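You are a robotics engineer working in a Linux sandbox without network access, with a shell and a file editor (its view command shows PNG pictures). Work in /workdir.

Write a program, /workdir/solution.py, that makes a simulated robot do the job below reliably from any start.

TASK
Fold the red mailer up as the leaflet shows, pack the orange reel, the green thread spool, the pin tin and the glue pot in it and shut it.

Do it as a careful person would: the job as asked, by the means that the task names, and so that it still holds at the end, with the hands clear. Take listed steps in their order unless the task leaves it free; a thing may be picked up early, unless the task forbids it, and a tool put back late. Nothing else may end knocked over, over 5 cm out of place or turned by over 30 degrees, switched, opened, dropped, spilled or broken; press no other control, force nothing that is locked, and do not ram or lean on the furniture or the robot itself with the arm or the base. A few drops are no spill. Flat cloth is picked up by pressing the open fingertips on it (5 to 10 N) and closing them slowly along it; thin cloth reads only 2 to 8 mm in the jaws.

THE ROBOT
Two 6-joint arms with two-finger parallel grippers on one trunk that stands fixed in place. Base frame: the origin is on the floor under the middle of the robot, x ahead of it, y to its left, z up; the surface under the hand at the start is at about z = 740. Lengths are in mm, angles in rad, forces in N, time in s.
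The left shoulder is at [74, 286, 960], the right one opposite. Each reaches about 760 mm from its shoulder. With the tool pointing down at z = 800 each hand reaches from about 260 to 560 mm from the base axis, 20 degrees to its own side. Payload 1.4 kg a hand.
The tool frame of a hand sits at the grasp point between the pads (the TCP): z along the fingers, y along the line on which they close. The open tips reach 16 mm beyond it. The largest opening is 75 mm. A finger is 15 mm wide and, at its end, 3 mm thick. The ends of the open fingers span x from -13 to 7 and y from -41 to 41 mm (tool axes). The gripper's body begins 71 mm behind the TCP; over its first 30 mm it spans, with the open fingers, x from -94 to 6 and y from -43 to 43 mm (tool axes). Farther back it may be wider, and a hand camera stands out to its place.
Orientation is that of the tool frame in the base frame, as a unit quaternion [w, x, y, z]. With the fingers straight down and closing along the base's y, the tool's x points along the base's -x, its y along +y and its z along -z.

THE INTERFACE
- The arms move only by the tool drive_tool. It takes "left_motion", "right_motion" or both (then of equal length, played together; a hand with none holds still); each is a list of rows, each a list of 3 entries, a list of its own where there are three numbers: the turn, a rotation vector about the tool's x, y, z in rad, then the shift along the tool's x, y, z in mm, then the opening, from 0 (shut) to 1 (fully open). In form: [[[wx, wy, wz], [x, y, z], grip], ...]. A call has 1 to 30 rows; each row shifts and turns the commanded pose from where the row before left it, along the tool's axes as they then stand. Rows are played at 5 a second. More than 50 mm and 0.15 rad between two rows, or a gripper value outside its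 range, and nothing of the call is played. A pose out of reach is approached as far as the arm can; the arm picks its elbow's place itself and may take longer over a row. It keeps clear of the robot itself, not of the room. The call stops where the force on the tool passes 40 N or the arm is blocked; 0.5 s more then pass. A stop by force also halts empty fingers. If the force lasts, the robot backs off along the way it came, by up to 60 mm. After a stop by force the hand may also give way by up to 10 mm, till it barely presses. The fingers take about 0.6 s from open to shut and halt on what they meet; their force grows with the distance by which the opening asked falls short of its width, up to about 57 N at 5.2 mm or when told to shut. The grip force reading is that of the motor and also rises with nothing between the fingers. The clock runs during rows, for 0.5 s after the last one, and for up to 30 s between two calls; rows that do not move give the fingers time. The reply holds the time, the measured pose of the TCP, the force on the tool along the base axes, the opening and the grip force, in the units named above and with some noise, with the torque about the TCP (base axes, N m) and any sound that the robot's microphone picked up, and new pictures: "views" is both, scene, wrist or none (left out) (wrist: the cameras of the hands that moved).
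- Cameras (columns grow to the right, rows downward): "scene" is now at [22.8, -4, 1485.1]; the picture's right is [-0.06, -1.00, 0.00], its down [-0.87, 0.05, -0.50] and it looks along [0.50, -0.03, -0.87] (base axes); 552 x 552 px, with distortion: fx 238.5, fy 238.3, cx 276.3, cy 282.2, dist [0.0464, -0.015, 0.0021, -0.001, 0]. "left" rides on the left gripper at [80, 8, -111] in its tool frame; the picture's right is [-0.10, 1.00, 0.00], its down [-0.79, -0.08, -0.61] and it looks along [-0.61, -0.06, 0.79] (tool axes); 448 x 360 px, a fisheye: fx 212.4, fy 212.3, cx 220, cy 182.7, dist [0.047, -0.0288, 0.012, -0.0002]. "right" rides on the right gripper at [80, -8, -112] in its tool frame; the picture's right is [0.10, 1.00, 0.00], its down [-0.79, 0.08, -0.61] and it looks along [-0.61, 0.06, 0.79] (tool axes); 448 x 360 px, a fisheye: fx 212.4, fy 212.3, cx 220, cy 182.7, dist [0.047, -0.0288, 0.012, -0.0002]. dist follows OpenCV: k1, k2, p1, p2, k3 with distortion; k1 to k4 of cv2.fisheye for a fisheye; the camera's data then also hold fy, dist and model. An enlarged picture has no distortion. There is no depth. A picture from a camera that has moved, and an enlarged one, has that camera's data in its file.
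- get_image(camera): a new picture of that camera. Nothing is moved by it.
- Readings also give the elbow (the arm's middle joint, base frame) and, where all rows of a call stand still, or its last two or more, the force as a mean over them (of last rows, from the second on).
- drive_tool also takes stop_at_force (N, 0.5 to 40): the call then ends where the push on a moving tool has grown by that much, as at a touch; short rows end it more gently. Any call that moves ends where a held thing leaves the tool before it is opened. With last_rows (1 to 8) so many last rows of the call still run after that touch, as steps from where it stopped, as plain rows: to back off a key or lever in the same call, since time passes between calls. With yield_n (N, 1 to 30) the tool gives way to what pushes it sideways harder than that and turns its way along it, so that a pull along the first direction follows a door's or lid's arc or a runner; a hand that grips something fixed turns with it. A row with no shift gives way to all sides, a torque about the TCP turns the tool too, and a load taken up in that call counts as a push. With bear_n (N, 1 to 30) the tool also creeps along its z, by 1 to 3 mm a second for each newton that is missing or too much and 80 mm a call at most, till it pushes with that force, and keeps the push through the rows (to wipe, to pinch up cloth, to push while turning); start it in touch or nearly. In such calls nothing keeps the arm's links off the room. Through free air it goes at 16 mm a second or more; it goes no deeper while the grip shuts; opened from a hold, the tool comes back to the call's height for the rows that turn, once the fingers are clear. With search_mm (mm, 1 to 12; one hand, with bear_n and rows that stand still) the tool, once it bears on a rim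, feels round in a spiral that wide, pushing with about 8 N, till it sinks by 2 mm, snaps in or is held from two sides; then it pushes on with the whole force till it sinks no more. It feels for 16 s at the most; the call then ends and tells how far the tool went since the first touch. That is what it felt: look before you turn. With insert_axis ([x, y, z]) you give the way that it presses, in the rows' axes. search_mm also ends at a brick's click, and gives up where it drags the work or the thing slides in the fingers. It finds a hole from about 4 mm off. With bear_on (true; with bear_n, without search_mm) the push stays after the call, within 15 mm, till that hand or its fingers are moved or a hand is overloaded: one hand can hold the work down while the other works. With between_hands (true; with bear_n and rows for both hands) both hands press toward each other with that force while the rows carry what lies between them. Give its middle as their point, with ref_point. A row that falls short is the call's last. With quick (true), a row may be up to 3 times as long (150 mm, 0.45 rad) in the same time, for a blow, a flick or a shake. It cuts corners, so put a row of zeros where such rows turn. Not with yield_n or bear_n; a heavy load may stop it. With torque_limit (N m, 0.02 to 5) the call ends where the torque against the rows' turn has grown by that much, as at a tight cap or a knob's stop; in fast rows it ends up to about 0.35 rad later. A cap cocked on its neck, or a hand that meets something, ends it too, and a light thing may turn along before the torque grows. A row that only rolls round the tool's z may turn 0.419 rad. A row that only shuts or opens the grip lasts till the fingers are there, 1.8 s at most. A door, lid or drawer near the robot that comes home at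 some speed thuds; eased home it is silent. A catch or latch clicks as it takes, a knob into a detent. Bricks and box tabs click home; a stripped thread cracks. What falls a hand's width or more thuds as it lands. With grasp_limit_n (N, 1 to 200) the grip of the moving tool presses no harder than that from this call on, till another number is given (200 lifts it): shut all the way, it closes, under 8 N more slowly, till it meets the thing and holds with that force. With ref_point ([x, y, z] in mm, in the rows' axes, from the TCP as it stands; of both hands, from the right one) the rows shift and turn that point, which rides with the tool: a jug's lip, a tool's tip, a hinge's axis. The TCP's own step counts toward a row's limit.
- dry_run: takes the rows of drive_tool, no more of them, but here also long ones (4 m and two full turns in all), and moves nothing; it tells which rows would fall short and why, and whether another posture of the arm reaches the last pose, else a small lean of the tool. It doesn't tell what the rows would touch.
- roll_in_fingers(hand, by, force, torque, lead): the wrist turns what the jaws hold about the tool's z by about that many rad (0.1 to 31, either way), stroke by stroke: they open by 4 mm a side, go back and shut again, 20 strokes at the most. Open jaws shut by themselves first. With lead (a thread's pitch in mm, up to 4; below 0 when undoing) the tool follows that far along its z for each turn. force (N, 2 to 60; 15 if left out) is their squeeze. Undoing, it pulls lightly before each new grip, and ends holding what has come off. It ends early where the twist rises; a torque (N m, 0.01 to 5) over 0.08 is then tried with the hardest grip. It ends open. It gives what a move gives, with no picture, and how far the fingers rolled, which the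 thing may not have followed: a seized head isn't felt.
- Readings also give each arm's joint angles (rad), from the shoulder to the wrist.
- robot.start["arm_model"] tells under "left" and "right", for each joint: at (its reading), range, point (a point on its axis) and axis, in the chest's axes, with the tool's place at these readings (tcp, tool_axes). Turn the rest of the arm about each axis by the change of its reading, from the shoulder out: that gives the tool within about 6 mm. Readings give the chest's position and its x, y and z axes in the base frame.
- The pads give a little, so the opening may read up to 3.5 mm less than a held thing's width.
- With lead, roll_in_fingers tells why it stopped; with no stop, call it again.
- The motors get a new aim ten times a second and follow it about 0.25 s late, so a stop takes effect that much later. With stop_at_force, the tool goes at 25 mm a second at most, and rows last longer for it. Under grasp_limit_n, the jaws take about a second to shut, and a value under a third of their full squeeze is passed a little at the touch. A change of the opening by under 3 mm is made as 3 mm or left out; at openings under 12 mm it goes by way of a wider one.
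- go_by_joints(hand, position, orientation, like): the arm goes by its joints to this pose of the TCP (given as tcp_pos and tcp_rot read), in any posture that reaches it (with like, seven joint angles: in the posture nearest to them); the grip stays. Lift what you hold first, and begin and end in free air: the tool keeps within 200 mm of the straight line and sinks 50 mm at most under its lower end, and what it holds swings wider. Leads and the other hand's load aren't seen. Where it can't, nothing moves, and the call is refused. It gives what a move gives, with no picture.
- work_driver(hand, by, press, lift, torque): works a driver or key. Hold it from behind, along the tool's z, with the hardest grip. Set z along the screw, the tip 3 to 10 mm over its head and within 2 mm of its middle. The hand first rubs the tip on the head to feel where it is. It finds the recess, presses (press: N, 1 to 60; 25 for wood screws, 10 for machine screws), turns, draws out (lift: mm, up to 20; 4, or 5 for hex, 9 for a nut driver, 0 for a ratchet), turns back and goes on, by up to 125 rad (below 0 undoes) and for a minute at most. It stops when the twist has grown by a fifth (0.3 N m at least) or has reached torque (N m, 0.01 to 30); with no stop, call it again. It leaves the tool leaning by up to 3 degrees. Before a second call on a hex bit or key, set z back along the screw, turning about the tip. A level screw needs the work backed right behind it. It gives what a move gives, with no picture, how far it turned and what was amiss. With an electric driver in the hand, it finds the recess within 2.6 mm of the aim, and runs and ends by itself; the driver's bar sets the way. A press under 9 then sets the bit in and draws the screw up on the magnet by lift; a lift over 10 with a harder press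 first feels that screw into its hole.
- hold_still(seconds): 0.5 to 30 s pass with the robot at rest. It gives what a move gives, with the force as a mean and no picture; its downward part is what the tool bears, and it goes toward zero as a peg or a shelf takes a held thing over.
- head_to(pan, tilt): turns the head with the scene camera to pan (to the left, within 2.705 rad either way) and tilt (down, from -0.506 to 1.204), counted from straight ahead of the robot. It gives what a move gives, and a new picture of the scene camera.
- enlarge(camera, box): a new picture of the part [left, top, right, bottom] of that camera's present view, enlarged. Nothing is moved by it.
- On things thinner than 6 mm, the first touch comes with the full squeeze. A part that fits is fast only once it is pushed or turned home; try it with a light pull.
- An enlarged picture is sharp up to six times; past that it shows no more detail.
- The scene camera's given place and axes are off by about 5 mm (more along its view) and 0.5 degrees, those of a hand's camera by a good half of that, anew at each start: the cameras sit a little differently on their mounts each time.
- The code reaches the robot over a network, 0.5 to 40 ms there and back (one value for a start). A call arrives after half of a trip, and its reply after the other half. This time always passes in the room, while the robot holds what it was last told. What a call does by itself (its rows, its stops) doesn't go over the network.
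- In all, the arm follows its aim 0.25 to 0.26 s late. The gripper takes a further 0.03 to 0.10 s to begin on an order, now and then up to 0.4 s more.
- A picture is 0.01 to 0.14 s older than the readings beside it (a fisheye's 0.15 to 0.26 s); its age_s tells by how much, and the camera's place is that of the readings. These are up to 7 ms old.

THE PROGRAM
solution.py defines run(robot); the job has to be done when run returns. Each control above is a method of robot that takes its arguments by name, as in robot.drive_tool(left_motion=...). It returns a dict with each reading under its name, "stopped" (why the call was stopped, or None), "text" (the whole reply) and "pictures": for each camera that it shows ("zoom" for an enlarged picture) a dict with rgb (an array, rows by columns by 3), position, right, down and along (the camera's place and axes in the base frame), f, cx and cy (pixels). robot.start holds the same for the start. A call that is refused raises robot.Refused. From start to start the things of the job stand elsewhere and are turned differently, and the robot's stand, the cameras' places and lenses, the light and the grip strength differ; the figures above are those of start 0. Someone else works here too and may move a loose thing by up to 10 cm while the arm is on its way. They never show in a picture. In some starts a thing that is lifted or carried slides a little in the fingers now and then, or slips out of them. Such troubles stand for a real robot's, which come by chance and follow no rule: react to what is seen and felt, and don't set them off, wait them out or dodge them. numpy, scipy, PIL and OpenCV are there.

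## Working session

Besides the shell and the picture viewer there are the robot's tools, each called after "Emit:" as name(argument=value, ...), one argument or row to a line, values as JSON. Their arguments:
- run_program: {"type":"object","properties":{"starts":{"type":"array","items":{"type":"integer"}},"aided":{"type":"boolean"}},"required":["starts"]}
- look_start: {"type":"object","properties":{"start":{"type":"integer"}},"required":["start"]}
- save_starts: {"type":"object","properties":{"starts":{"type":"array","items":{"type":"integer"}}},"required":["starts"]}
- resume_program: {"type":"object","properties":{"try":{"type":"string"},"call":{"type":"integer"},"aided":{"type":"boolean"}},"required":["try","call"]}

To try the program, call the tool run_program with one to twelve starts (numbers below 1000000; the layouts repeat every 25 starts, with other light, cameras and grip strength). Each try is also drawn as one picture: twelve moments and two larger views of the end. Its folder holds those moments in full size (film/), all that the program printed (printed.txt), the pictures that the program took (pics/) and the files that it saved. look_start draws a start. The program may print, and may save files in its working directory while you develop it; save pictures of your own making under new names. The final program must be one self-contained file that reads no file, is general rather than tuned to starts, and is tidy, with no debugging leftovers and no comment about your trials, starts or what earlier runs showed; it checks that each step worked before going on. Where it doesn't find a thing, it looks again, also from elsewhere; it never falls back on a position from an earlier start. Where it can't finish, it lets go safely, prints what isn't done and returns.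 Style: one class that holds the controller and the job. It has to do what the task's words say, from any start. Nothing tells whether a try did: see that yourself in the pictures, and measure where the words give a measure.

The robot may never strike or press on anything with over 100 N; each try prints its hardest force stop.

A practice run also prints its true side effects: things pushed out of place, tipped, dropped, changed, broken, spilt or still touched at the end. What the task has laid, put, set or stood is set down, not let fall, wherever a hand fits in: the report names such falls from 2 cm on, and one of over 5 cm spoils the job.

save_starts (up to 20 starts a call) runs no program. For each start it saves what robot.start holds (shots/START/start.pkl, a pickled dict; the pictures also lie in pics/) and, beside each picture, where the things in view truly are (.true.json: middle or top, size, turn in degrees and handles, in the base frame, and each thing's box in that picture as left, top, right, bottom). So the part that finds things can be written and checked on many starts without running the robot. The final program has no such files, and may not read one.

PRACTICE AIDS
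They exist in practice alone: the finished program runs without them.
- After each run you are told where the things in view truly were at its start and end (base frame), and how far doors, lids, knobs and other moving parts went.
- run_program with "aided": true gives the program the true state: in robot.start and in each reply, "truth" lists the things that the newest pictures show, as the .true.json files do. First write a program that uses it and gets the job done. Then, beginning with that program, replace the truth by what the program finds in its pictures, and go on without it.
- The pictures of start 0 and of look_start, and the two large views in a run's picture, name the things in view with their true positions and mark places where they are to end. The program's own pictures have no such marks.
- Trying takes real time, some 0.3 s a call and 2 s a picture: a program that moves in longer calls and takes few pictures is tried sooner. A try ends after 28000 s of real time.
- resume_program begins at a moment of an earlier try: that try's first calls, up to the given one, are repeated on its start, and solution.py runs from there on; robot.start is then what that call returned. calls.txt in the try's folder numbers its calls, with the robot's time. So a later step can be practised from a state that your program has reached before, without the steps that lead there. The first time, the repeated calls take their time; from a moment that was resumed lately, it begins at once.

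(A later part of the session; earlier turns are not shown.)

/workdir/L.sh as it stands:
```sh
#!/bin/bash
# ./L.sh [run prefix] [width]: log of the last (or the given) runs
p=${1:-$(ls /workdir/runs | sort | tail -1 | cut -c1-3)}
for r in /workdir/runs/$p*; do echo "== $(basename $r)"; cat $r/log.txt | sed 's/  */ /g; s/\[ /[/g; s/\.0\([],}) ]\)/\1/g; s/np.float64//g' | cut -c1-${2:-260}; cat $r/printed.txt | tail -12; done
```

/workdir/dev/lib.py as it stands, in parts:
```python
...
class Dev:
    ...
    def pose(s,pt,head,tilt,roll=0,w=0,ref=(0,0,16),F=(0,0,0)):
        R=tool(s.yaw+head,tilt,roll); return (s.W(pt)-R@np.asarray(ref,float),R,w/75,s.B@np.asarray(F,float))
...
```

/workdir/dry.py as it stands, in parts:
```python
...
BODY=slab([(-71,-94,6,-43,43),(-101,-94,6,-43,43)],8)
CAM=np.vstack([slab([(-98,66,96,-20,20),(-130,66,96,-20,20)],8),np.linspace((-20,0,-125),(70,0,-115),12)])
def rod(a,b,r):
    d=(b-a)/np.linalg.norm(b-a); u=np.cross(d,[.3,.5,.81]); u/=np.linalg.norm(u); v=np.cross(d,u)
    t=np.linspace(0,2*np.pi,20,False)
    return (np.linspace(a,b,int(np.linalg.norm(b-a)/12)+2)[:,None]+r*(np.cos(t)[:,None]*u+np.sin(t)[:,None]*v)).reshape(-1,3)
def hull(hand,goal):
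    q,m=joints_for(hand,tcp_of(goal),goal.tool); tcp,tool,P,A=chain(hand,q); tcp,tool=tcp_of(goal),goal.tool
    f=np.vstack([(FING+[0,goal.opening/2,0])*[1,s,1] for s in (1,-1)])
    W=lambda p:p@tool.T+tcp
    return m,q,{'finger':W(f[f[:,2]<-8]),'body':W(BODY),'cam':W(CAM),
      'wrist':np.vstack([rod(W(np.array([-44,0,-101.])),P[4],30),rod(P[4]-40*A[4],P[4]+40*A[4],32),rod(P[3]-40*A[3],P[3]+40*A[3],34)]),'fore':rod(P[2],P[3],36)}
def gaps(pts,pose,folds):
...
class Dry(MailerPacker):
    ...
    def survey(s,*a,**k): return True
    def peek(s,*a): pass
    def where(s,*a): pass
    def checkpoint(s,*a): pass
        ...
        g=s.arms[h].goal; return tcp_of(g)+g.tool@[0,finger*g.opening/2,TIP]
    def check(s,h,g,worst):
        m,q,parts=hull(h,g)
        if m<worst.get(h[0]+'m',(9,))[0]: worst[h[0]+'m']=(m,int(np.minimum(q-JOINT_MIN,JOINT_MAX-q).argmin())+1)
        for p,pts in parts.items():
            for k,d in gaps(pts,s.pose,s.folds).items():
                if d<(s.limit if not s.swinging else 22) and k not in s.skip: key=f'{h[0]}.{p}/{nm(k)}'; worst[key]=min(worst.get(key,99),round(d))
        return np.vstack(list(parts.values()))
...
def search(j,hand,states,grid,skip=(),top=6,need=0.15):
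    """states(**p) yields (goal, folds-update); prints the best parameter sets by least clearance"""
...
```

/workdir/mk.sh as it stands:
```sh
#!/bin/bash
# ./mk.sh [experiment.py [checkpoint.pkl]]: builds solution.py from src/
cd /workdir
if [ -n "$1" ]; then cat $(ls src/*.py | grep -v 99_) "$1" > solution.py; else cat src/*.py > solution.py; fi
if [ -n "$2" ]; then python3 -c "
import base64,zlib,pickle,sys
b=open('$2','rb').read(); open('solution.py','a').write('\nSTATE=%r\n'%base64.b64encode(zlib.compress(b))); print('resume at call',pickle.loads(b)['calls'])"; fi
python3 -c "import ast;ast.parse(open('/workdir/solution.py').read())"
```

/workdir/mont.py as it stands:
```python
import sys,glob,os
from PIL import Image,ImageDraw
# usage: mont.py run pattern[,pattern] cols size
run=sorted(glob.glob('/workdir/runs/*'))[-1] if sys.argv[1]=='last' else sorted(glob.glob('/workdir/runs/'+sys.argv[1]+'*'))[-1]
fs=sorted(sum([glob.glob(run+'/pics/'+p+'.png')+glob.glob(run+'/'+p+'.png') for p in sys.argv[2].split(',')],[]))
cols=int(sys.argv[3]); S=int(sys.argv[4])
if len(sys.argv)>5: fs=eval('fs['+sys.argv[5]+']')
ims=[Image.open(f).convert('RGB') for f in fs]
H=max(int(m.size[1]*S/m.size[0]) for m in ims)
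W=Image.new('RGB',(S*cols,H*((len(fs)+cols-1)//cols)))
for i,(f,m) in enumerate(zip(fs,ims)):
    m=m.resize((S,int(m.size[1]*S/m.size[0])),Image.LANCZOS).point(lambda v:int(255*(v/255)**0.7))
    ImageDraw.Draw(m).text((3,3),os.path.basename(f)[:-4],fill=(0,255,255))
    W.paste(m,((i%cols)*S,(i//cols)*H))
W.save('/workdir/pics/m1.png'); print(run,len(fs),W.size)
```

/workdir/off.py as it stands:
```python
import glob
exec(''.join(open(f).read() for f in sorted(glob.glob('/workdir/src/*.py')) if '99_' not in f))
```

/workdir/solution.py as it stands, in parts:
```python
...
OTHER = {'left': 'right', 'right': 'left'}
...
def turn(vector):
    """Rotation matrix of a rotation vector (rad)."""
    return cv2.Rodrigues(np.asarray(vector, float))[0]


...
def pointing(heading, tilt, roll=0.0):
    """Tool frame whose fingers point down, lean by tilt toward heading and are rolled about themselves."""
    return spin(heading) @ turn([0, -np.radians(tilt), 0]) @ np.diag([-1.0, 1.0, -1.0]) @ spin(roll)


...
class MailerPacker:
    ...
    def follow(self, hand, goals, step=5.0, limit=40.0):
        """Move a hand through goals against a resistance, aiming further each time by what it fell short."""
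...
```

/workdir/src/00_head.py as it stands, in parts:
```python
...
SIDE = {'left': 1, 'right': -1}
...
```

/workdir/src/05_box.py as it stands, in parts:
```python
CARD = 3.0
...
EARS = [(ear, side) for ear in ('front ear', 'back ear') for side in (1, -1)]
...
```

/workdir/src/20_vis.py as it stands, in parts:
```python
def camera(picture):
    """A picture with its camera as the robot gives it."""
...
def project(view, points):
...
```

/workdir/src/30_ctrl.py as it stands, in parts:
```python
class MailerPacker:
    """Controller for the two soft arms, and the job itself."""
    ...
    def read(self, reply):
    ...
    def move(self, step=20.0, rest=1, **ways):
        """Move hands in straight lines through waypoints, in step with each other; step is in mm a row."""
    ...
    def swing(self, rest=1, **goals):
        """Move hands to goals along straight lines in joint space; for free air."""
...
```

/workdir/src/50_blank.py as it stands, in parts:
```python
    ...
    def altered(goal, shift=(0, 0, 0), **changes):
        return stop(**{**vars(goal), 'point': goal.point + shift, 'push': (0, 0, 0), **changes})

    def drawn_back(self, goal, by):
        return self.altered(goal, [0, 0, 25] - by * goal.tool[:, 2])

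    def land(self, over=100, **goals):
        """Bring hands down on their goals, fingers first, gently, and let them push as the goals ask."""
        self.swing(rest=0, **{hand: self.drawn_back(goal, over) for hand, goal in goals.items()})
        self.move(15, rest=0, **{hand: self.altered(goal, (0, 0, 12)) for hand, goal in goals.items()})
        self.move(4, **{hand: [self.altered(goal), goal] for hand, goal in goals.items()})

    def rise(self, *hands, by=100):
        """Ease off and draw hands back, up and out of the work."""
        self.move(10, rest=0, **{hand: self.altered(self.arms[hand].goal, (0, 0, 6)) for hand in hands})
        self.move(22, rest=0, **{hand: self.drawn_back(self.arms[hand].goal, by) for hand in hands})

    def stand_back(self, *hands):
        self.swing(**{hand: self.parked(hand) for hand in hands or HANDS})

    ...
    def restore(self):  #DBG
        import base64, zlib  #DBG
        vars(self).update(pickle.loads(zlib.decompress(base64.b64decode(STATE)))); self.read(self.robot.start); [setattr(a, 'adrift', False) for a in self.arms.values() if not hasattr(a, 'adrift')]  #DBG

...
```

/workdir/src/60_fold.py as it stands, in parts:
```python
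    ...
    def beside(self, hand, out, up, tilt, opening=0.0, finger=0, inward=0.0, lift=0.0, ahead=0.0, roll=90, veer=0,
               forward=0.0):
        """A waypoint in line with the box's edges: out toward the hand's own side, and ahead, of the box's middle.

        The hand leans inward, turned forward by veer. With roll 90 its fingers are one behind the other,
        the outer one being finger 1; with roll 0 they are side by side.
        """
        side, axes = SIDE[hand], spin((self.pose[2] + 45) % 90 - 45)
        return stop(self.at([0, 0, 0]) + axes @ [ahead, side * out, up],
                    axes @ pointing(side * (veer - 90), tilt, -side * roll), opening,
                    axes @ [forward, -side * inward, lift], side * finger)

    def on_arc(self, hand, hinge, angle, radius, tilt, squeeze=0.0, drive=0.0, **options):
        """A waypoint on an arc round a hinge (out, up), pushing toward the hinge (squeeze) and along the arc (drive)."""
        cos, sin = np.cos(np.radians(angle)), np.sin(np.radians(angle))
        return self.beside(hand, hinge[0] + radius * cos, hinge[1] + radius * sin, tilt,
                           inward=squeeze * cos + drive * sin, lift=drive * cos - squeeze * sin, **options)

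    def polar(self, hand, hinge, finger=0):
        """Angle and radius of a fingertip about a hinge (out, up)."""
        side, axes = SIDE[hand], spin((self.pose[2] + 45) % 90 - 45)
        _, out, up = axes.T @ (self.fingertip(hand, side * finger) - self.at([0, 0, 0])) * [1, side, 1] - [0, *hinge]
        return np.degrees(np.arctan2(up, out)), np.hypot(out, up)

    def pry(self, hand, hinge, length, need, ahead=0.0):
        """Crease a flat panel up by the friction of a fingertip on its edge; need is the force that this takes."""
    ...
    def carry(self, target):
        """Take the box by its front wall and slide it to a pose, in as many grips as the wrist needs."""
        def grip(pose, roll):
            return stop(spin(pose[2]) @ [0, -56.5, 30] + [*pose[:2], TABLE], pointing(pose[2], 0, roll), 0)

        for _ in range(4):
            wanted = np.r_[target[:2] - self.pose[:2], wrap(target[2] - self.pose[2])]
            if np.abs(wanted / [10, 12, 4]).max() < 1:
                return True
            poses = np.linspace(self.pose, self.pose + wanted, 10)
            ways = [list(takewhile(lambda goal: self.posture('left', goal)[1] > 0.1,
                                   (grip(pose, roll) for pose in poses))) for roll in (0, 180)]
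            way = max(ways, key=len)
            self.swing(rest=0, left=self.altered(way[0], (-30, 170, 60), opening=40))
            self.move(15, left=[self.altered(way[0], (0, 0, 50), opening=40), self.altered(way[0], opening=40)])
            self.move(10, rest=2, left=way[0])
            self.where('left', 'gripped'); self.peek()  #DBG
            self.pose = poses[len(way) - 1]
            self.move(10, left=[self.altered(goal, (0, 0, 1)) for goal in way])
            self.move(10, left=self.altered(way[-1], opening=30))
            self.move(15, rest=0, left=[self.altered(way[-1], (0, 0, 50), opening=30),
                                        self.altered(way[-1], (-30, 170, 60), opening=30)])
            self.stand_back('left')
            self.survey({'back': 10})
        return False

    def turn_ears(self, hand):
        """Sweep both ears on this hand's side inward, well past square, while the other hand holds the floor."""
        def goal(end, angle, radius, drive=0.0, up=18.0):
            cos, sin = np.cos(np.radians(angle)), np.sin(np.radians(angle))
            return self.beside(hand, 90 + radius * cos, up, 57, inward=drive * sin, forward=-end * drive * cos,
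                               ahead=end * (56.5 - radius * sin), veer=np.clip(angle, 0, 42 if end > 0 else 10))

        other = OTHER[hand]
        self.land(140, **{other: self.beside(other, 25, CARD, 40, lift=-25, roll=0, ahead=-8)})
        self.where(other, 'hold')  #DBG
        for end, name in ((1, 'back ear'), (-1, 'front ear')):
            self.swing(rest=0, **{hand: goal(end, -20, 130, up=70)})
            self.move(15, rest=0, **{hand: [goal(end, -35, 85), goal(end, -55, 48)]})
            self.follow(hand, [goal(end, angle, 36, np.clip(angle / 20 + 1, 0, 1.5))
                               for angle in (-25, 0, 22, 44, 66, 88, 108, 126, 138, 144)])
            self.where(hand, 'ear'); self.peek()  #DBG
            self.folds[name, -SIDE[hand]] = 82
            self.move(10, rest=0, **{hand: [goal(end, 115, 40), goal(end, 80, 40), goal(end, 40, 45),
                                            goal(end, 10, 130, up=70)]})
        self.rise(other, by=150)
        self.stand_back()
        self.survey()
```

```bash
cd /workdir && ./L.sh | awk '!/follow/ || NR<32'; python3 mont.py last '*_zoom' 4 380 '-8:'
```

```text
== 029_start24
#141 !! None 3.20 times; it has an f, cx and cy of its own
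#142 survey [390.8 33.8 -176.4] {} 134 0.61 | true [391, 33] -176 t0 
#145 gripped l [2.5 -53.2 29.9] e [2.5 3.3 -0.1] F [-1.2 1.1 4.9] w 2.1
#146 | true [391, 28] -176 t0 frw=89 rfre=-16 bw=87 lefre=-16 rbe=-17
#151 survey [408.7 4.4 -109.2] {'back': 86} 282 0.93 | true [408, 5] -109 t0 lefre=-16
#155 gripped l [2.7 -57.7 28.6] e [2.7 -1.2 -1.4] F [-1.7 -0.1 4.6] w 2.1
#156 | true [408, 5] -109 t0 frw=90 rfre=-16 bw=85 lefre=-16 rbe=-17
#161 survey [409.3 0.7 -89.9] {'back': 84} 276 0.92 | true [409, 1] -90 t0 lefre=-16
#161 == checkpoint A
#164 !! None the left forearm leant on something, up to 6 N
#164 hold l [-28.2 1. 3.4] e [-3.2 9. 0.4] F [-0.8 2.9 23.7] w 0 dq [-9 -133 -76 -168 -145 -17]
#167 follow [-1.7 0.4 -1.1] lead [0. 0. 0.] | true [407, -21] -92 t0 rbe=-9 bw=79 frw=89 lebe=-17 lefre=-16
#168 follow [0.7 2. -0.6] lead [1.2 -0.3 0.8] | true [407, -21] -92 t0 rbe=7 bw=83 frw=89 lebe=-17 lefre=-16
#169 follow [5.7 5.5 0.6] lead [0.7 -1.7 1.2] | true [407, -21] -92 t0 rbe=39 bw=83 frw=89 lebe=-17 lefre=-16
#170 follow [-5.1 -16.5 -4.6] lead [-3.3 -5.5 0.8] | true [407, -21] -92 t0 rbe=102 bw=83 rfre=-16 frw=89 lebe=-17 lefre=-16
#171 follow [-3.8 1.2 3.1] lead [0.3 6. 4. ] | true [407, -21] -92 t0 rbe=119 bw=83 frw=89 lebe=-17 rfre=-16 lefre=-16
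#172 follow [-0.6 -0.6 2.5] lead [2.9 5.2 1.8] | true [407, -21] -92 t0 rbe=127 bw=83 frw=89 lebe=-17 rfre=-16 lefre=-16
#173 follow [0.7 5.7 4.2] lead [3.3 5.6 0. ] | true [407, -21] -92 t0 rbe=146 bw=78 frw=89 lebe=-17 lefre=-16 rfre=-16
#174 follow [-0.3 6. 3.8] lead [2.9 1.7 -2.9] | true [407, -21] -92 t0 rbe=160 bw=78 frw=89 lebe=-17 lefre=-16 rfre=-16
#175 follow [0.5 3.6 3. ] lead [3.1 -2.5 -5.6] | true [407, -21] -92 t0 rbe=164 bw=78 frw=89 lebe=-17 lefre=-16
#176 follow [1.2 0.9 -0.5] lead [2.7 -5.1 -7.6] | true [407, -21] -92 t0 rbe=166 bw=78 frw=89 lebe=-17 lefre=-16
#176 ear r [62.1 36.3 17.5] e [-1.5 6. 7.2] F [2.8 -3.8 5. ] w 0 dq [-8 -27 17 36 -30 -16]
#177 | true [407, -21] -92 t0 rbe=166 bw=78 frw=89 lefre=-16
#181 follow [2.5 -29. 20.4] lead [0. 0. 0.] | true [408, -20] -92 t0 rfre=-44 frw=128 lefre=-16 bw=78
#182 follow [8.6 1.5 -2.4] lead [-1.7 20.3 -14.3] | true [415, -13] -89 t0 rfre=2 frw=132 lefre=-16 bw=78 rbe=91
#183 follow [5.3 11.7 -3.7] lead [-7.7 19.3 -12.6] | true [424, -8] -84 t0 rfre=2 frw=135 lefre=-16 bw=78 rbe=91
#184 follow [-3.6 13.9 -2. ] lead [-11.5 11. -10. ] | true [430, -4] -81 t0 frw=135 lefre=-16 bw=78 rbe=91
#185 follow [-3.7 2.2 -0.7] lead [-8.9 1.3 -8.6] | true [430, -4] -81 t0 frw=135 lefre=-16 bw=78 rbe=91
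#186 follow [4.1 -2.7 0.4] lead [-6.4 -0.3 -8.1] | true [430, -4] -80 t0 frw=136 lefre=-16 bw=78 rbe=91
#187 follow [11.3 6. -0.8] lead [-9.2 1.6 -8.4] | true [432, -2] -79 t0 frw=137 lefre=-16 bw=78 rbe=91
#190 ear r [53.4 -39.9 18.6] e [-5.1 7.6 12.8] F [-0.6 3.2 0. ] w 0 dq [1 3 -17 -37 18 12]
#191 | true [434, -1] -78 t0 frw=133 lefre=-16 bw=78 lebe=-17 rbe=91
#196 survey [424. -6.9 -75.9] {} 204 0.84 | true [423, -6] -76 t0 rfre=-7
#199 hold r [28.5 -11.7 2.2] e [3.5 -3.7 -0.8] F [0.2 3. 28.5] w 0.0
#211 ear l [-62. 37. 17.] e [-0.3 4.1 2.6] F [-2.4 -1.8 -4.1] w 0.0
#212 | true [423, -6] -76 t0 lebe=148 frw=89 rbe=91 bw=79 rfre=-7 lefre=-16
#214 !! margin ['left'] -0.02
#215 !! None left hand out of reach, approached as far as the arm can: row 2 (row 2: the arm would meet the robot's body; short by 9 mm and 0 rad)
#215 !! margin ['left'] -0.01
#218 !! stopped in row 7 (right hand): the force on the tool passed its limit at 40 N (the readings are from after the stop); the commanded pose is now the measured one stopped in row 7 (right hand): the force on the tool passed its limit at 40 N (the readings
#225 ear l [-60.8 -36.3 18.7] e [-5. -15.4 -1.5] F [-2.3 2.2 2.2] w 0 dq [-16 -22 13 16 -38 -8]
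#226 | true [431, -16] -75 t0 lefre=149 frw=78 rbe=91 bw=77 lebe=76 rfre=-8
#232 survey [430.9 -16.7 -75. ] {} 202 0.82 | true [431, -16] -75 t0 rfre=-8
#232 == checkpoint ears
/workdir/runs/029_start24 8 (1520, 760)
```

```bash
cd /workdir && python3 mont.py last '*_zoom' 3 500 '4:10'; sed -n '160,168p' runs/029*/calls.txt | cut -c1-200
```

```text
/workdir/runs/029_start24 6 (1500, 1000)
160 316.6 s drive_tool
161 316.6 s enlarge
162 323.1 s drive_tool
163 325.8 s drive_tool
164 330.4 s drive_tool
165 333.7 s drive_tool
166 335.8 s drive_tool
167 337.6 s drive_tool
168 339.1 s drive_tool
```

View /workdir/pics/m1.png

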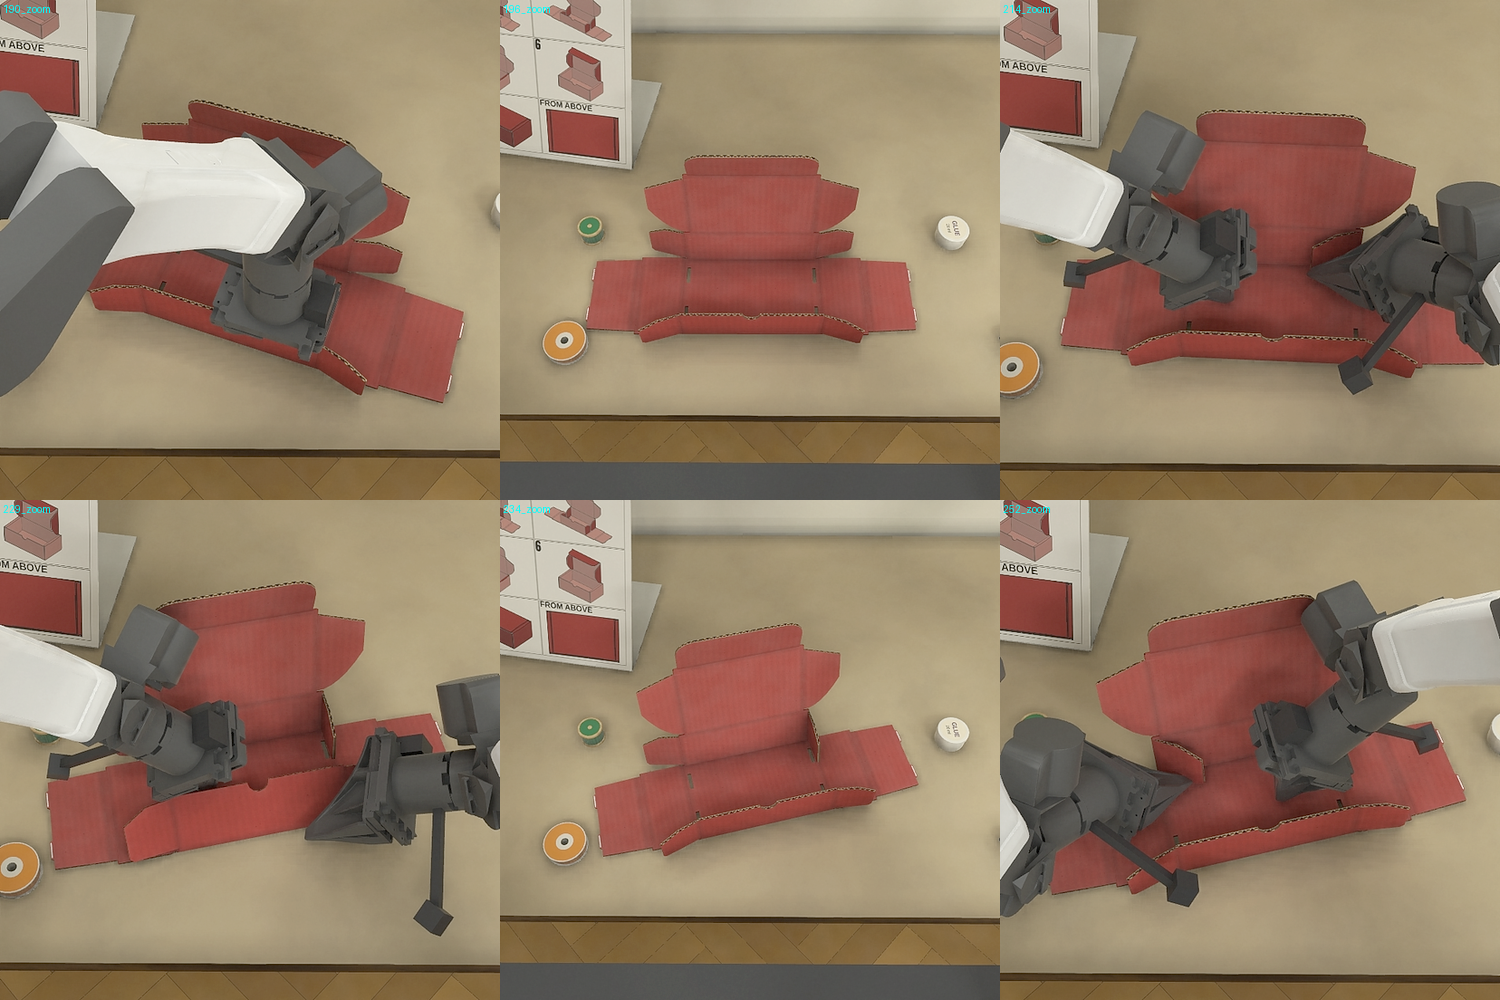

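```bash
cd /workdir && python3 - <<'EOF'
s=open('dry.py').read()
s=s.replace("rod(P[4]-40*A[4],P[4]+40*A[4],32),","rod(P[4]-38*A[4]*SIDE[hand],P[4]+98*A[4]*SIDE[hand],33),rod(P[3]+20*A[4]*SIDE[hand],P[4]+70*A[4]*SIDE[hand],25),")
s+='''
def overlay(png,items,out='/workdir/pics/m1.png',zoom=2):
    import json; from PIL import Image
    p=json.load(open(png[:-4]+'.json')); p['rgb']=np.array(Image.open(png).convert('RGB')); v=camera(p)
    im=cv2.resize((255*(p['rgb']/255)**.6).astype('u1'),None,fx=zoom,fy=zoom)
    for h,g in items:
        for c,pts in zip([(255,255,0),(0,255,0),(0,255,255),(255,0,255),(0,0,255)],hull(h,g)[2].values()):
            for u in project(v,pts)[::2]*zoom: cv2.circle(im,tuple(u.astype(int).tolist()),1,c,-1)
    Image.fromarray(im).save(out)
'''
open('dry.py','w').write(s)
EOF
cat > t.py <<'EOF'
exec(open('dry.py').read())
j=Dry([409.3,0.7,-90],front=88,back=88,flap=21,ear=-16)
overlay('runs/029_start24/pics/214_zoom.png',[('left',j.beside('left',28,3,40,roll=0,ahead=0)),('right',j.beside('right',62,17.5,57,ahead=36,veer=42))],zoom=1.8)
EOF
python3 t.py
```

```text
(no output)
```

View /workdir/pics/m1.png

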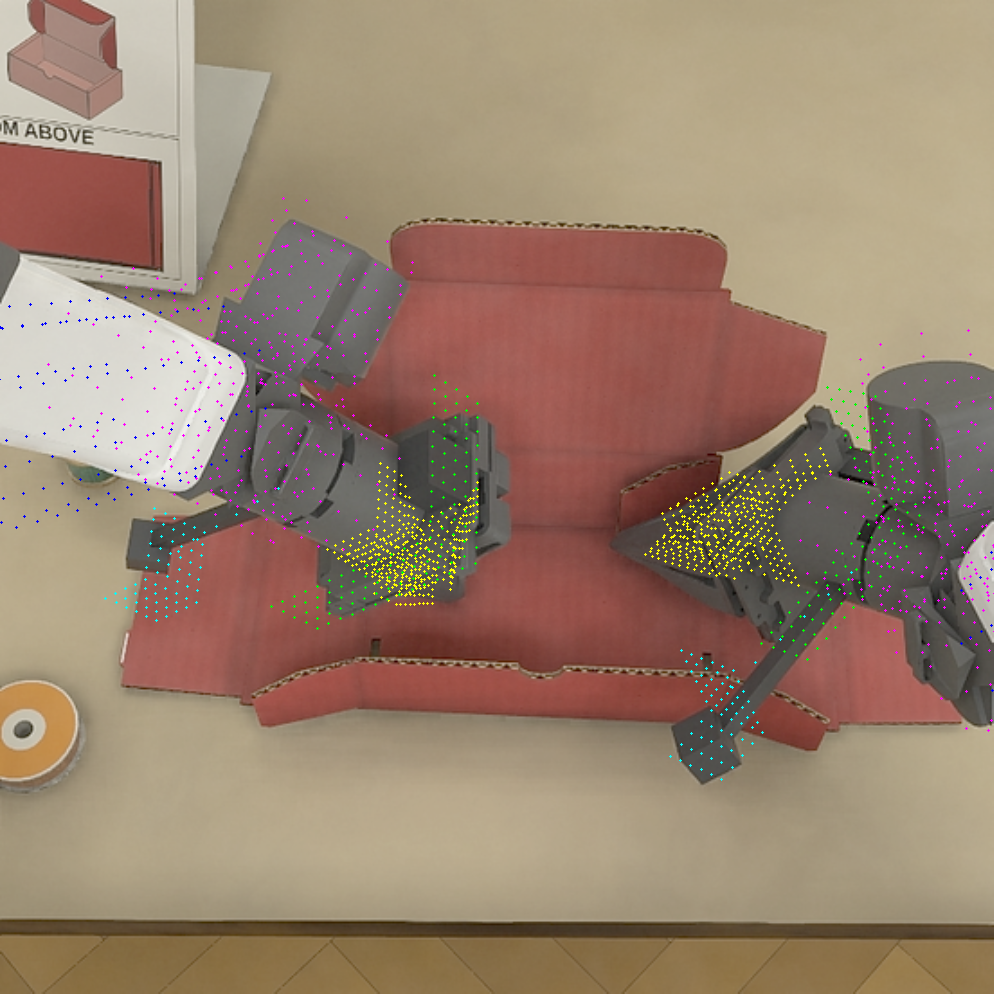

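```bash
cd /workdir && sed -i 's/slab(\[(-98,66,96,-20,20),(-130,66,96,-20,20)\],8)/slab([(-105,72,100,-20,20),(-135,72,100,-20,20)],8)/' dry.py && cat > t.py <<'EOF'
exec(open('dry.py').read())
j=Dry([410,0,-90],front=88,back=88,flap=21,ear=-16)
def states(tilt,veer,roll,ahead,out):
    g=j.beside('left',out,4,tilt,ahead=ahead,veer=veer,roll=roll)
    for e in (-16,82):
        f={n:e for n in EARS}
        yield g,f
    yield j.drawn_back(g,60),f
    yield j.drawn_back(g,120),f
search(j,'left',states,dict(tilt=[15,25,35,45],veer=[0,20,40,60,80],roll=[-30,0,30,60,90],ahead=[-8,10],out=[25,50]),skip={('finger','floor'),('finger','table')},top=10)
EOF
time python3 t.py
```

```text
(13.1, 0.25, 'body/front@0', {'tilt': 35, 'veer': 80, 'roll': 0, 'ahead': 10, 'out': 25})
(4.5, 0.28, 'body/lid@0', {'tilt': 35, 'veer': 60, 'roll': 0, 'ahead': 10, 'out': 25})
(3.8, 0.28, 'wrist/flap@0', {'tilt': 35, 'veer': 60, 'roll': 0, 'ahead': 10, 'out': 50})
(3.6, 0.25, 'finger/front ear-@1', {'tilt': 35, 'veer': 80, 'roll': 0, 'ahead': 10, 'out': 50})
(2.3, 0.69, 'body/front@0', {'tilt': 35, 'veer': 40, 'roll': -30, 'ahead': 10, 'out': 25})
(2.3, 0.69, 'body/front@0', {'tilt': 35, 'veer': 40, 'roll': -30, 'ahead': 10, 'out': 50})
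(2.3, 0.28, 'body/front@0', {'tilt': 35, 'veer': 80, 'roll': 30, 'ahead': 10, 'out': 25})
(2.1, 0.27, 'body/front ear-@1', {'tilt': 35, 'veer': 60, 'roll': 30, 'ahead': -8, 'out': 25})
(0.6, 0.43, 'cam/front ear-@0', {'tilt': 45, 'veer': 40, 'roll': 0, 'ahead': 10, 'out': 25})
(0.5, 0.29, 'wrist/flap@0', {'tilt': 35, 'veer': 40, 'roll': 30, 'ahead': -8, 'out': 25})
real	0m15.503s
user	0m15.597s
sys	0m0.092s
```

```bash
cd /workdir && sed -i 's/dict(tilt=\[15.*\]),skip/dict(tilt=[25,30,35,40],veer=[70,80,90,100],roll=[-15,0,15],ahead=[-10,0,10,20],out=[35]),skip/' t.py && time python3 t.py
```

```text
(15.7, 0.16, 'body/front ear-@1', {'tilt': 40, 'veer': 90, 'roll': 0, 'ahead': 20, 'out': 35})
(14.3, 0.25, 'wrist/flap@0', {'tilt': 35, 'veer': 90, 'roll': 0, 'ahead': 10, 'out': 35})
(13.1, 0.25, 'body/front@0', {'tilt': 35, 'veer': 80, 'roll': 0, 'ahead': 10, 'out': 35})
(13.1, 0.25, 'body/front@0', {'tilt': 35, 'veer': 100, 'roll': 0, 'ahead': 10, 'out': 35})
(12.7, 0.17, 'body/front@0', {'tilt': 40, 'veer': 100, 'roll': -15, 'ahead': 20, 'out': 35})
(12.5, 0.26, 'body/front@0', {'tilt': 35, 'veer': 100, 'roll': -15, 'ahead': 10, 'out': 35})
(12.1, 0.16, 'body/front@0', {'tilt': 40, 'veer': 100, 'roll': 0, 'ahead': 20, 'out': 35})
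(10.2, 0.16, 'body/front ear-@1', {'tilt': 40, 'veer': 80, 'roll': 0, 'ahead': 20, 'out': 35})
(9.4, 0.16, 'body/front@0', {'tilt': 40, 'veer': 90, 'roll': 0, 'ahead': 10, 'out': 35})
(9.3, 0.25, 'body/lid@0', {'tilt': 35, 'veer': 70, 'roll': 0, 'ahead': 10, 'out': 35})
real	0m5.937s
user	0m6.045s
sys	0m0.076s
```

```bash
cd /workdir && python3 - <<'EOF'
s=open('/workdir/src/60_fold.py').read()
s=s.replace("""        self.land(140, **{other: self.beside(other, 25, CARD, 40, lift=-25, roll=0, ahead=-8)})
        self.where(other, 'hold')  #DBG
""","""        self.pin_floor(other, 30)
""").replace("""        self.rise(other, by=150)
        self.stand_back()
        self.survey()
""","""        self.withdraw(other)
        self.survey()
""").replace("""    def turn_ears(self""","""    def aside(self, hand, goal):
        \"\"\"A waypoint level with a goal, but out at the hand's own side of the box.\"\"\"
        return self.altered(goal, (0, 230 * SIDE[hand] + self.pose[1] - goal.point[1], 0))

    def pin_floor(self, hand, out):
        \"\"\"Hold the box down by its floor, reaching in over the front wall.\"\"\"
        goal = self.beside(hand, out, CARD, 35, lift=-25, roll=0, veer=90, ahead=10)
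        self.swing(rest=0, **{hand: self.aside(hand, self.drawn_back(goal, 80))})
        self.move(rest=0, **{hand: self.drawn_back(goal, 80)})
        self.move(12, rest=0, **{hand: self.altered(goal, (0, 0, 10))})
        self.move(4, **{hand: [self.altered(goal), goal]})
        self.where(hand, 'hold')  #DBG
        self.survey()

    def withdraw(self, hand):
        \"\"\"Take a hand out of the box and stand back with both.\"\"\"
        self.rise(hand, by=80)
        self.move(rest=0, **{hand: self.aside(hand, self.arms[hand].goal)})
        self.stand_back()

    def turn_ears(self""")
open('/workdir/src/60_fold.py','w').write(s)
EOF
cat > t.py <<'EOF'
exec(open('dry.py').read())
j=Dry([410,0,-90.],front=88,back=88,flap=21,ear=-16)
j.turn_ears('right')
EOF
python3 t.py; cat > ex/p1.py <<'EOF'

def run(robot):
    j=MailerPacker(robot); j.restore()
    j.turn_ears('right'); j.turn_ears('left'); j.checkpoint('ears')
EOF
./mk.sh ex/p1.py runs/029_start24/ck_A.pkl
```

```text
turn_ears 953 move  {r.finger/back ear+: 0}
turn_ears 953 move  {r.finger/back ear+: 0}
turn_ears 953 move  {r.finger/back ear+: 4}
turn_ears 957 move  {r.finger/back ear+: 0}
turn_ears 952 move  {r.finger/front ear+: 0}
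turn_ears 953 move  {r.finger/front ear+: 0}
turn_ears 953 move  {r.finger/front ear+: 1}
turn_ears 953 move  {r.finger/back ear+: 7}
turn_ears 953 move  {r.finger/back ear+: 4, r.body/wing+: 7}
turn_ears 953 move  {r.finger/back ear+: 6, r.body/wing+: 6}
turn_ears 953 move  {r.finger/back ear+: 7}
turn_ears 957 move  {r.finger/front ear+: 0, r.finger/back ear+: 2, r.body/wing+: 6}
resume at call 161
```

Emit:
resume_program(
  try="029_start24",
  call=161,
  aided=true,
)

```text
start 24: the program ran to its end; ended at 457 s after 76 calls; force stops 0; side effects: none; picture: runs/030_start24/film.png
truly, at the start (base frame, mm): red mailer middle [441.0, -41.0, 741.0], turned -75.0 degrees; orange reel middle [335.0, 239.0, 748.0], turned -17.0 degrees; red mailer inside top [445.0, -40.0, 743.0], turned -75.0 degrees; green thread spool middle [521.0, 208.0, 753.0], turned -32.0 degrees; pin tin middle [342.0, -353.0, 748.0], turned -68.0 degrees; glue pot middle [505.0, -315.0, 753.0], turned -179.0 degrees; red mailer left inner wall middle [391.0, 140.0, 741.0], turned to 0.0 degrees (shut 90.0, open 0.0); leaflet middle [750.0, 379.0, 873.0], turned -99.0 degrees; red mailer right front ear middle [390.0, -174.0, 741.0], turned to -0.0 degrees (shut 90.0, open 0.0); red mailer left wall top middle [400.0, 109.0, 741.0], turned to 0.0 degrees (shut 90.0, open 0.0); red mailer right inner wall middle [491.0, -223.0, 741.0], turned to 0.0 degrees (shut 90.0, open 0.0)
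truly, at the end (base frame, mm): red mailer middle [408.0, 1.0, 741.0], turned -90.0 degrees; orange reel middle [335.0, 239.0, 748.0], turned -17.0 degrees; red mailer inside top [412.0, 1.0, 743.0], turned -90.0 degrees; green thread spool middle [502.0, 219.0, 753.0], turned -61.0 degrees; pin tin middle [342.0, -353.0, 748.0], turned -68.0 degrees; glue pot middle [502.0, -283.0, 753.0], turned -178.0 degrees; red mailer left inner wall middle [408.0, 189.0, 742.0], turned to -0.0 degrees (shut 90.0, open 0.0); red mailer right inner wall middle [409.0, -187.0, 742.0], turned to 0.0 degrees (shut 90.0, open 0.0); red mailer left wall top middle [408.0, 157.0, 742.0], turned to 0.2 degrees (shut 90.0, open 0.0); red mailer right wall top middle [409.0, -155.0, 742.0], turned to 0.1 degrees (shut 90.0, open 0.0)
truly, parts that move: red mailer left inner wall turns from 90 (shut) to 0 (open) degrees: 0 at the start, 0 to 0 on the way, -0 at the end; red mailer right front ear turns from 90 (shut) to 0 (open) degrees: -0 at the start, -15.9 to 154 on the way, 81.6 at the end; red mailer left wall top turns from 90 (shut) to 0 (open) degrees: 0 at the start, 0 to 0.3 on the way, 0.2 at the end; red mailer right inner wall turns from 90 (shut) to 0 (open) degrees: 0 at the start, 0 to 0 on the way, 0 at the end; red mailer front wall turns from 90 (shut) to 0 (open) degrees: 89.1 at the start, 82.1 to 92.3 on the way, 82.5 at the end; red mailer left front ear turns from 90 (shut) to 0 (open) degrees: -15.9 at the start, -18.2 to 154.7 on the way, 81.1 at the end; red mailer right outer wall turns from 90 (shut) to 0 (open) degrees: 0 at the start, 0 to 0.2 on the way, 0.2 at the end; red mailer right wall top turns from 90 (shut) to 0 (open) degrees: 0.1 at the start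, 0.1 to 0.1 on the way, 0.1 at the end
```

```bash
cd /workdir && ./L.sh | awk '!/follow/ || (NR>14 && NR<30)'; python3 mont.py last '*_zoom' 4 380 '-8:'
```

```text
== 030_start24
#161 !! None 3.12 times; it has an f, cx and cy of its own
#165 hold l [-34.2 2. 2.4] e [-4.2 -8. -0.6] F [0.9 -1.5 24.3] w 0 dq [11 -134 -71 -138 103 4]
#166 survey [409.3 0.8 -89.9] {} 228 0.89 | true [409, 1] -90 t0 frw=89 bw=84 lefre=-16 rfre=-16 rbe=-17
#178 ear r [61.2 34.8 15.3] e [-0.8 6.3 5.5] F [3.1 -3.8 5.1] w 0.0
#179 | true [409, 1] -90 t0 rbe=146 frw=89 bw=75 rfre=-16 lefre=-16
#183 follow [-0.4 1.4 0.1] lead [0. 0. 0.] | true [409, 1] -90 t0 rfre=18 frw=89 bw=72 lefre=-16 rbe=77
#184 follow [-0.5 3.9 0.9] lead [0.3 -1. -0.1] | true [409, 1] -90 t0 rfre=28 frw=91 bw=72 rbe=77 lefre=-16
#185 follow [-0. -3.3 -0.6] lead [0.7 -3.7 -0.7] | true [409, 1] -90 t0 rfre=30 frw=92 bw=72 rbe=77 lefre=-16
#186 follow [-0.1 5.2 3.3] lead [0.7 -1.4 -0.3] | true [409, 1] -90 t0 rfre=56 frw=92 bw=72 rbe=77 lefre=-16
#187 follow [0.4 -0.1 0.6] lead [0.7 -5. -2.6] | true [409, 1] -90 t0 rfre=71 frw=92 rbe=77 bw=72 lefre=-16
#188 follow [-0.6 1. 0.6] lead [0.5 -5. -3. ] | true [409, 1] -90 t0 rfre=96 rbe=77 frw=88 bw=72 lefre=-16
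#189 follow [-0.6 -6.7 -3. ] lead [0.9 -5.6 -3.4] | true [409, 1] -90 t0 rfre=123 frw=84 bw=72 rbe=77 lefre=-16
#190 follow [-0.7 -4.3 -2.7] lead [1.3 -1. -1.3] | true [409, 1] -90 t0 rfre=141 frw=83 bw=72 rbe=77 lefre=-16
#191 follow [0.3 -1.5 -1.1] lead [1.8 2. 0.6] | true [409, 1] -90 t0 rfre=149 frw=83 bw=72 rbe=77 lefre=-16
#192 follow [0.2 -1.1 -0.1] lead [1.6 3.1 1.4] | true [409, 1] -90 t0 rfre=154 frw=82 bw=72 rbe=77 lefre=-16
#192 ear r [61. -36.4 17.9] e [-1.4 -4.2 -1.6] F [0.9 4.3 -5.4] w 0.0
#193 | true [409, 1] -90 t0 rfre=154 frw=82 bw=72 rbe=77 lefre=-16
#199 survey [409.1 1.4 -90.2] {} 210 0.93 | true [408, 2] -90 t0 lefre=-16
#203 hold r [32.4 5. 2.8] e [2.4 -5. -0.2] F [-0.5 0.3 23.8] w 0.0
#204 survey [409.1 1.5 -90.2] {} 178 0.93 | true [408, 2] -90 t0 frw=82 bw=72 rfre=82 rbe=77 lefre=-16
#216 ear l [-62.1 36.6 19.4] e [-1.5 3.8 5. ] F [-2.9 -4.5 5.3] w 0.0
#217 | true [409, 2] -90 t0 lebe=147 bw=77 frw=82 rfre=82 rbe=77 lefre=-16
#230 ear l [-60.8 -36.2 16.9] e [-0.3 -4.3 -0.3] F [-2.1 5.8 -4.4] w 0.0
#231 | true [409, 2] -90 t0 lefre=155 bw=77 frw=82 rfre=82 rbe=77 lebe=77
#237 survey [408.8 0.6 -89.9] {} 199 0.9 | true [408, 1] -90 t0 
#237 == checkpoint ears
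/workdir/runs/030_start24 8 (1520, 760)
```

```bash
cd /workdir && python3 - <<'EOF'
s=open('/workdir/src/60_fold.py').read()
s=s.replace("               forward=0.0):","               forward=0.0, lean=0):").replace("axes @ pointing(side * (veer - 90), tilt, -side * roll), opening,","axes @ pointing(side * (veer - 90), tilt, -side * roll) @ turn([0, -np.radians(lean), 0]), opening,")
s=s.replace("(-25, 0, 22, 44, 66, 88, 108, 126, 138, 144)","(-25, 0, 22, 44, 66, 88, 108, 126, 138, 144 + 2 * end)")
s+='''
    def roll_side(self, hand):
        """Raise the outer wall on this hand's side, and roll the inner wall over the ears till its tabs click."""
        def under(angle, radius, tilt, drive=1.0):
            return self.on_arc(hand, (93.3, 2), angle, radius, tilt, 0, drive, lean=28, ahead=-5)

        def over(angle, tilt, opening, radius=43, drive=2.5):
            return self.on_arc(hand, (89, 61), angle, radius, tilt, 0, drive, opening=opening, finger=-1, lean=28, ahead=-5)

        self.pin_floor(OTHER[hand], 40)
        self.pry(hand, 159, 58, 3.0)
        self.peek()  #DBG
        self.move(10, rest=0, **{hand: [under(10, 150, 45, 0), under(1.5, 145, 45, 0)]})
        self.move(6, **{hand: [under(2, 108, 45, 0), under(15, 95, 45), under(35, 70, 45), under(55, 55, 45, 2)]})
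        self.where(hand, 'under'); self.peek()  #DBG
        self.follow(hand, [under(72, 50, 42, 3), under(84, 50, 40, 3.5)])
        self.where(hand, 'up'); self.peek()  #DBG
        self.move(6, **{hand: [over(80, 35, 30, 30), over(95, 25, 65)]})
        self.peek()  #DBG
        self.follow(hand, [over(angle, 20, 65) for angle in (115, 135, 155, 175, 195)])
        self.where(hand, 'over'); self.peek()  #DBG
        self.follow(hand, [over(215, 15, 46), over(235, 10, 33)])
        self.where(hand, 'down'); self.peek()  #DBG
        self.move(4, rest=3, **{hand: self.beside(hand, 89, 18, 0, 0, lean=28, ahead=-5)})
        self.where(hand, 'pinched'); self.peek()  #DBG
        self.move(6, **{hand: self.beside(hand, 89, 18, 0, 40, lean=28, ahead=-5)})
        self.where(hand, 'opened'); self.peek()  #DBG
        self.rise(hand, by=70)
        self.move(rest=0, **{hand: self.aside(hand, self.arms[hand].goal)})
        self.withdraw(OTHER[hand])
        self.peek()  #DBG
'''
open('/workdir/src/60_fold.py','w').write(s)
s=open('/workdir/dry.py').read()
s=s.replace("        return True\nimport","        return True\nimport")
s=s.replace("    def check(s,","    def polar(s,*a,**k): return 45,58\n    def check(s,")
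open('/workdir/dry.py','w').write(s)
EOF
cat > t.py <<'EOF'
exec(open('dry.py').read())
j=Dry([410,0,-90.],front=84,back=85,flap=21,ear=82); j.skip=('floor',('outer',1),('inner',1),('top',1))
j.roll_side('right')
EOF
python3 t.py; cat > ex/p1.py <<'EOF'

def run(robot):
    j=MailerPacker(robot); j.restore()
    j.roll_side('right'); j.checkpoint('side1')
EOF
./mk.sh ex/p1.py runs/030_start24/ck_ears.pkl; grep -n "def roll_side" solution.py
```

```text
roll_side 980 move  {arms: 23}
roll_side 980 move  {arms: 24}
roll_side 982 move  {r.finger/front ear+: 6, arms: 24}
roll_side 982 move  {r.finger/front ear+: 3, arms: 10}
roll_side 984 move  {r.finger/front ear+: 0, arms: 2, r.finger/back ear+: 7}
roll_side 986 move  {r.finger/front ear+: 0, r.finger/back ear+: 7, arms: 4}
roll_side 988 move  {arms: 2}
roll_side 988 move  {arms: 2}
roll_side 989 move  {arms: 21}
resume at call 237
962:    def roll_side(self, hand):
```

```bash
cd /workdir && sed -i 's/self.pin_floor(OTHER\[hand\], 40)/self.pin_floor(OTHER[hand], 55)/; s/roll=0, veer=90, ahead=10/roll=0, veer=84, ahead=10/' src/60_fold.py && python3 t.py; ./mk.sh ex/p1.py runs/030_start24/ck_ears.pkl
```

```text
pin_floor 930 move  {l.finger/front ear-: 7}
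pin_floor 931 move  {l.finger/front ear-: 1}
roll_side 982 move  {r.finger/front ear+: 6}
roll_side 982 move  {r.finger/front ear+: 3}
roll_side 984 move  {r.finger/front ear+: 0, arms: 3, r.finger/back ear+: 7}
roll_side 986 move  {r.finger/front ear+: 0, r.finger/back ear+: 7, arms: 3}
roll_side 988 move  {arms: 5}
roll_side 988 move  {arms: 9}
withdraw 937 move  {l.finger/front ear-: 1}
resume at call 237
```

Emit:
resume_program(
  try="030_start24",
  call=237,
  aided=true,
)

```text
start 24: the program ran to its end; ended at 527 s after 42 calls; force stops 1, the hardest at 40 N; side effects: none; picture: runs/031_start24/film.png
truly, at the start (base frame, mm): red mailer middle [441.0, -41.0, 741.0], turned -75.0 degrees; orange reel middle [335.0, 239.0, 748.0], turned -17.0 degrees; red mailer inside top [445.0, -40.0, 743.0], turned -75.0 degrees; green thread spool middle [521.0, 208.0, 753.0], turned -32.0 degrees; pin tin middle [342.0, -353.0, 748.0], turned -68.0 degrees; glue pot middle [505.0, -315.0, 753.0], turned -179.0 degrees; red mailer left inner wall middle [391.0, 140.0, 741.0], turned to 0.0 degrees (shut 90.0, open 0.0); leaflet middle [750.0, 379.0, 873.0], turned -99.0 degrees; red mailer right front ear middle [390.0, -174.0, 741.0], turned to -0.0 degrees (shut 90.0, open 0.0); red mailer left wall top middle [400.0, 109.0, 741.0], turned to 0.0 degrees (shut 90.0, open 0.0); red mailer right inner wall middle [491.0, -223.0, 741.0], turned to 0.0 degrees (shut 90.0, open 0.0)
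truly, at the end (base frame, mm): red mailer middle [406.0, 6.0, 741.0], turned -87.0 degrees; orange reel middle [329.0, 241.0, 748.0], turned -23.0 degrees; red mailer inside top [410.0, 6.0, 743.0], turned -87.0 degrees; green thread spool middle [502.0, 219.0, 753.0], turned -61.0 degrees; pin tin middle [342.0, -353.0, 748.0], turned -68.0 degrees; glue pot middle [502.0, -283.0, 753.0], turned -178.0 degrees; red mailer left inner wall middle [395.0, 194.0, 742.0], turned to -0.0 degrees (shut 90.0, open 0.0); red mailer left wall top middle [397.0, 162.0, 742.0], turned to 0.1 degrees (shut 90.0, open 0.0); red mailer right inner wall middle [417.0, -182.0, 742.0], turned to -0.4 degrees (shut 90.0, open 0.0); red mailer left outer wall middle [399.0, 129.0, 742.0], turned to 0.2 degrees (shut 90.0, open 0.0); red mailer left front ear middle [365.0, 98.0, 773.0], turned to 80.6 degrees (shut 90.0, open 0.0); red mailer left lid wing middle [487.0, 115.0, 852.0], turned to 0.3 degrees (shut 90.0, open 0.0); red mailer right wall top middle [415.0, -149.0, 742.0], turned to -0.3 degrees (shut 90.0, open 0.0); red mailer left back ear middle [441.0, 106.0, 775.0], turned to 72.6 degrees (shut 90.0, open 0.0)
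truly, parts that move: red mailer left inner wall turns from 90 (shut) to 0 (open) degrees: 0 at the start, 0 to 0 on the way, -0 at the end; red mailer right front ear turns from 90 (shut) to 0 (open) degrees: -0 at the start, -15.9 to 154 on the way, 81.7 at the end; red mailer left wall top turns from 90 (shut) to 0 (open) degrees: 0 at the start, 0 to 0.3 on the way, 0.1 at the end; red mailer right inner wall turns from 90 (shut) to 0 (open) degrees: 0 at the start, -1.2 to 0 on the way, -0.4 at the end; red mailer left front ear turns from 90 (shut) to 0 (open) degrees: -15.9 at the start, -18.2 to 154.7 on the way, 80.6 at the end; red mailer right wall top turns from 90 (shut) to 0 (open) degrees: 0.1 at the start, -1.1 to 0.1 on the way, -0.3 at the end; red mailer left outer wall turns from 90 (shut) to 0 (open) degrees: 0.4 at the start, 0.2 to 0.6 on the way, 0.2 at the end; red mailer left lid wing turns from 90 (shut) to 0 (open) degrees: 0.3 at the start, 0.3 to 0.3 on the way, 0.3 at the end
```

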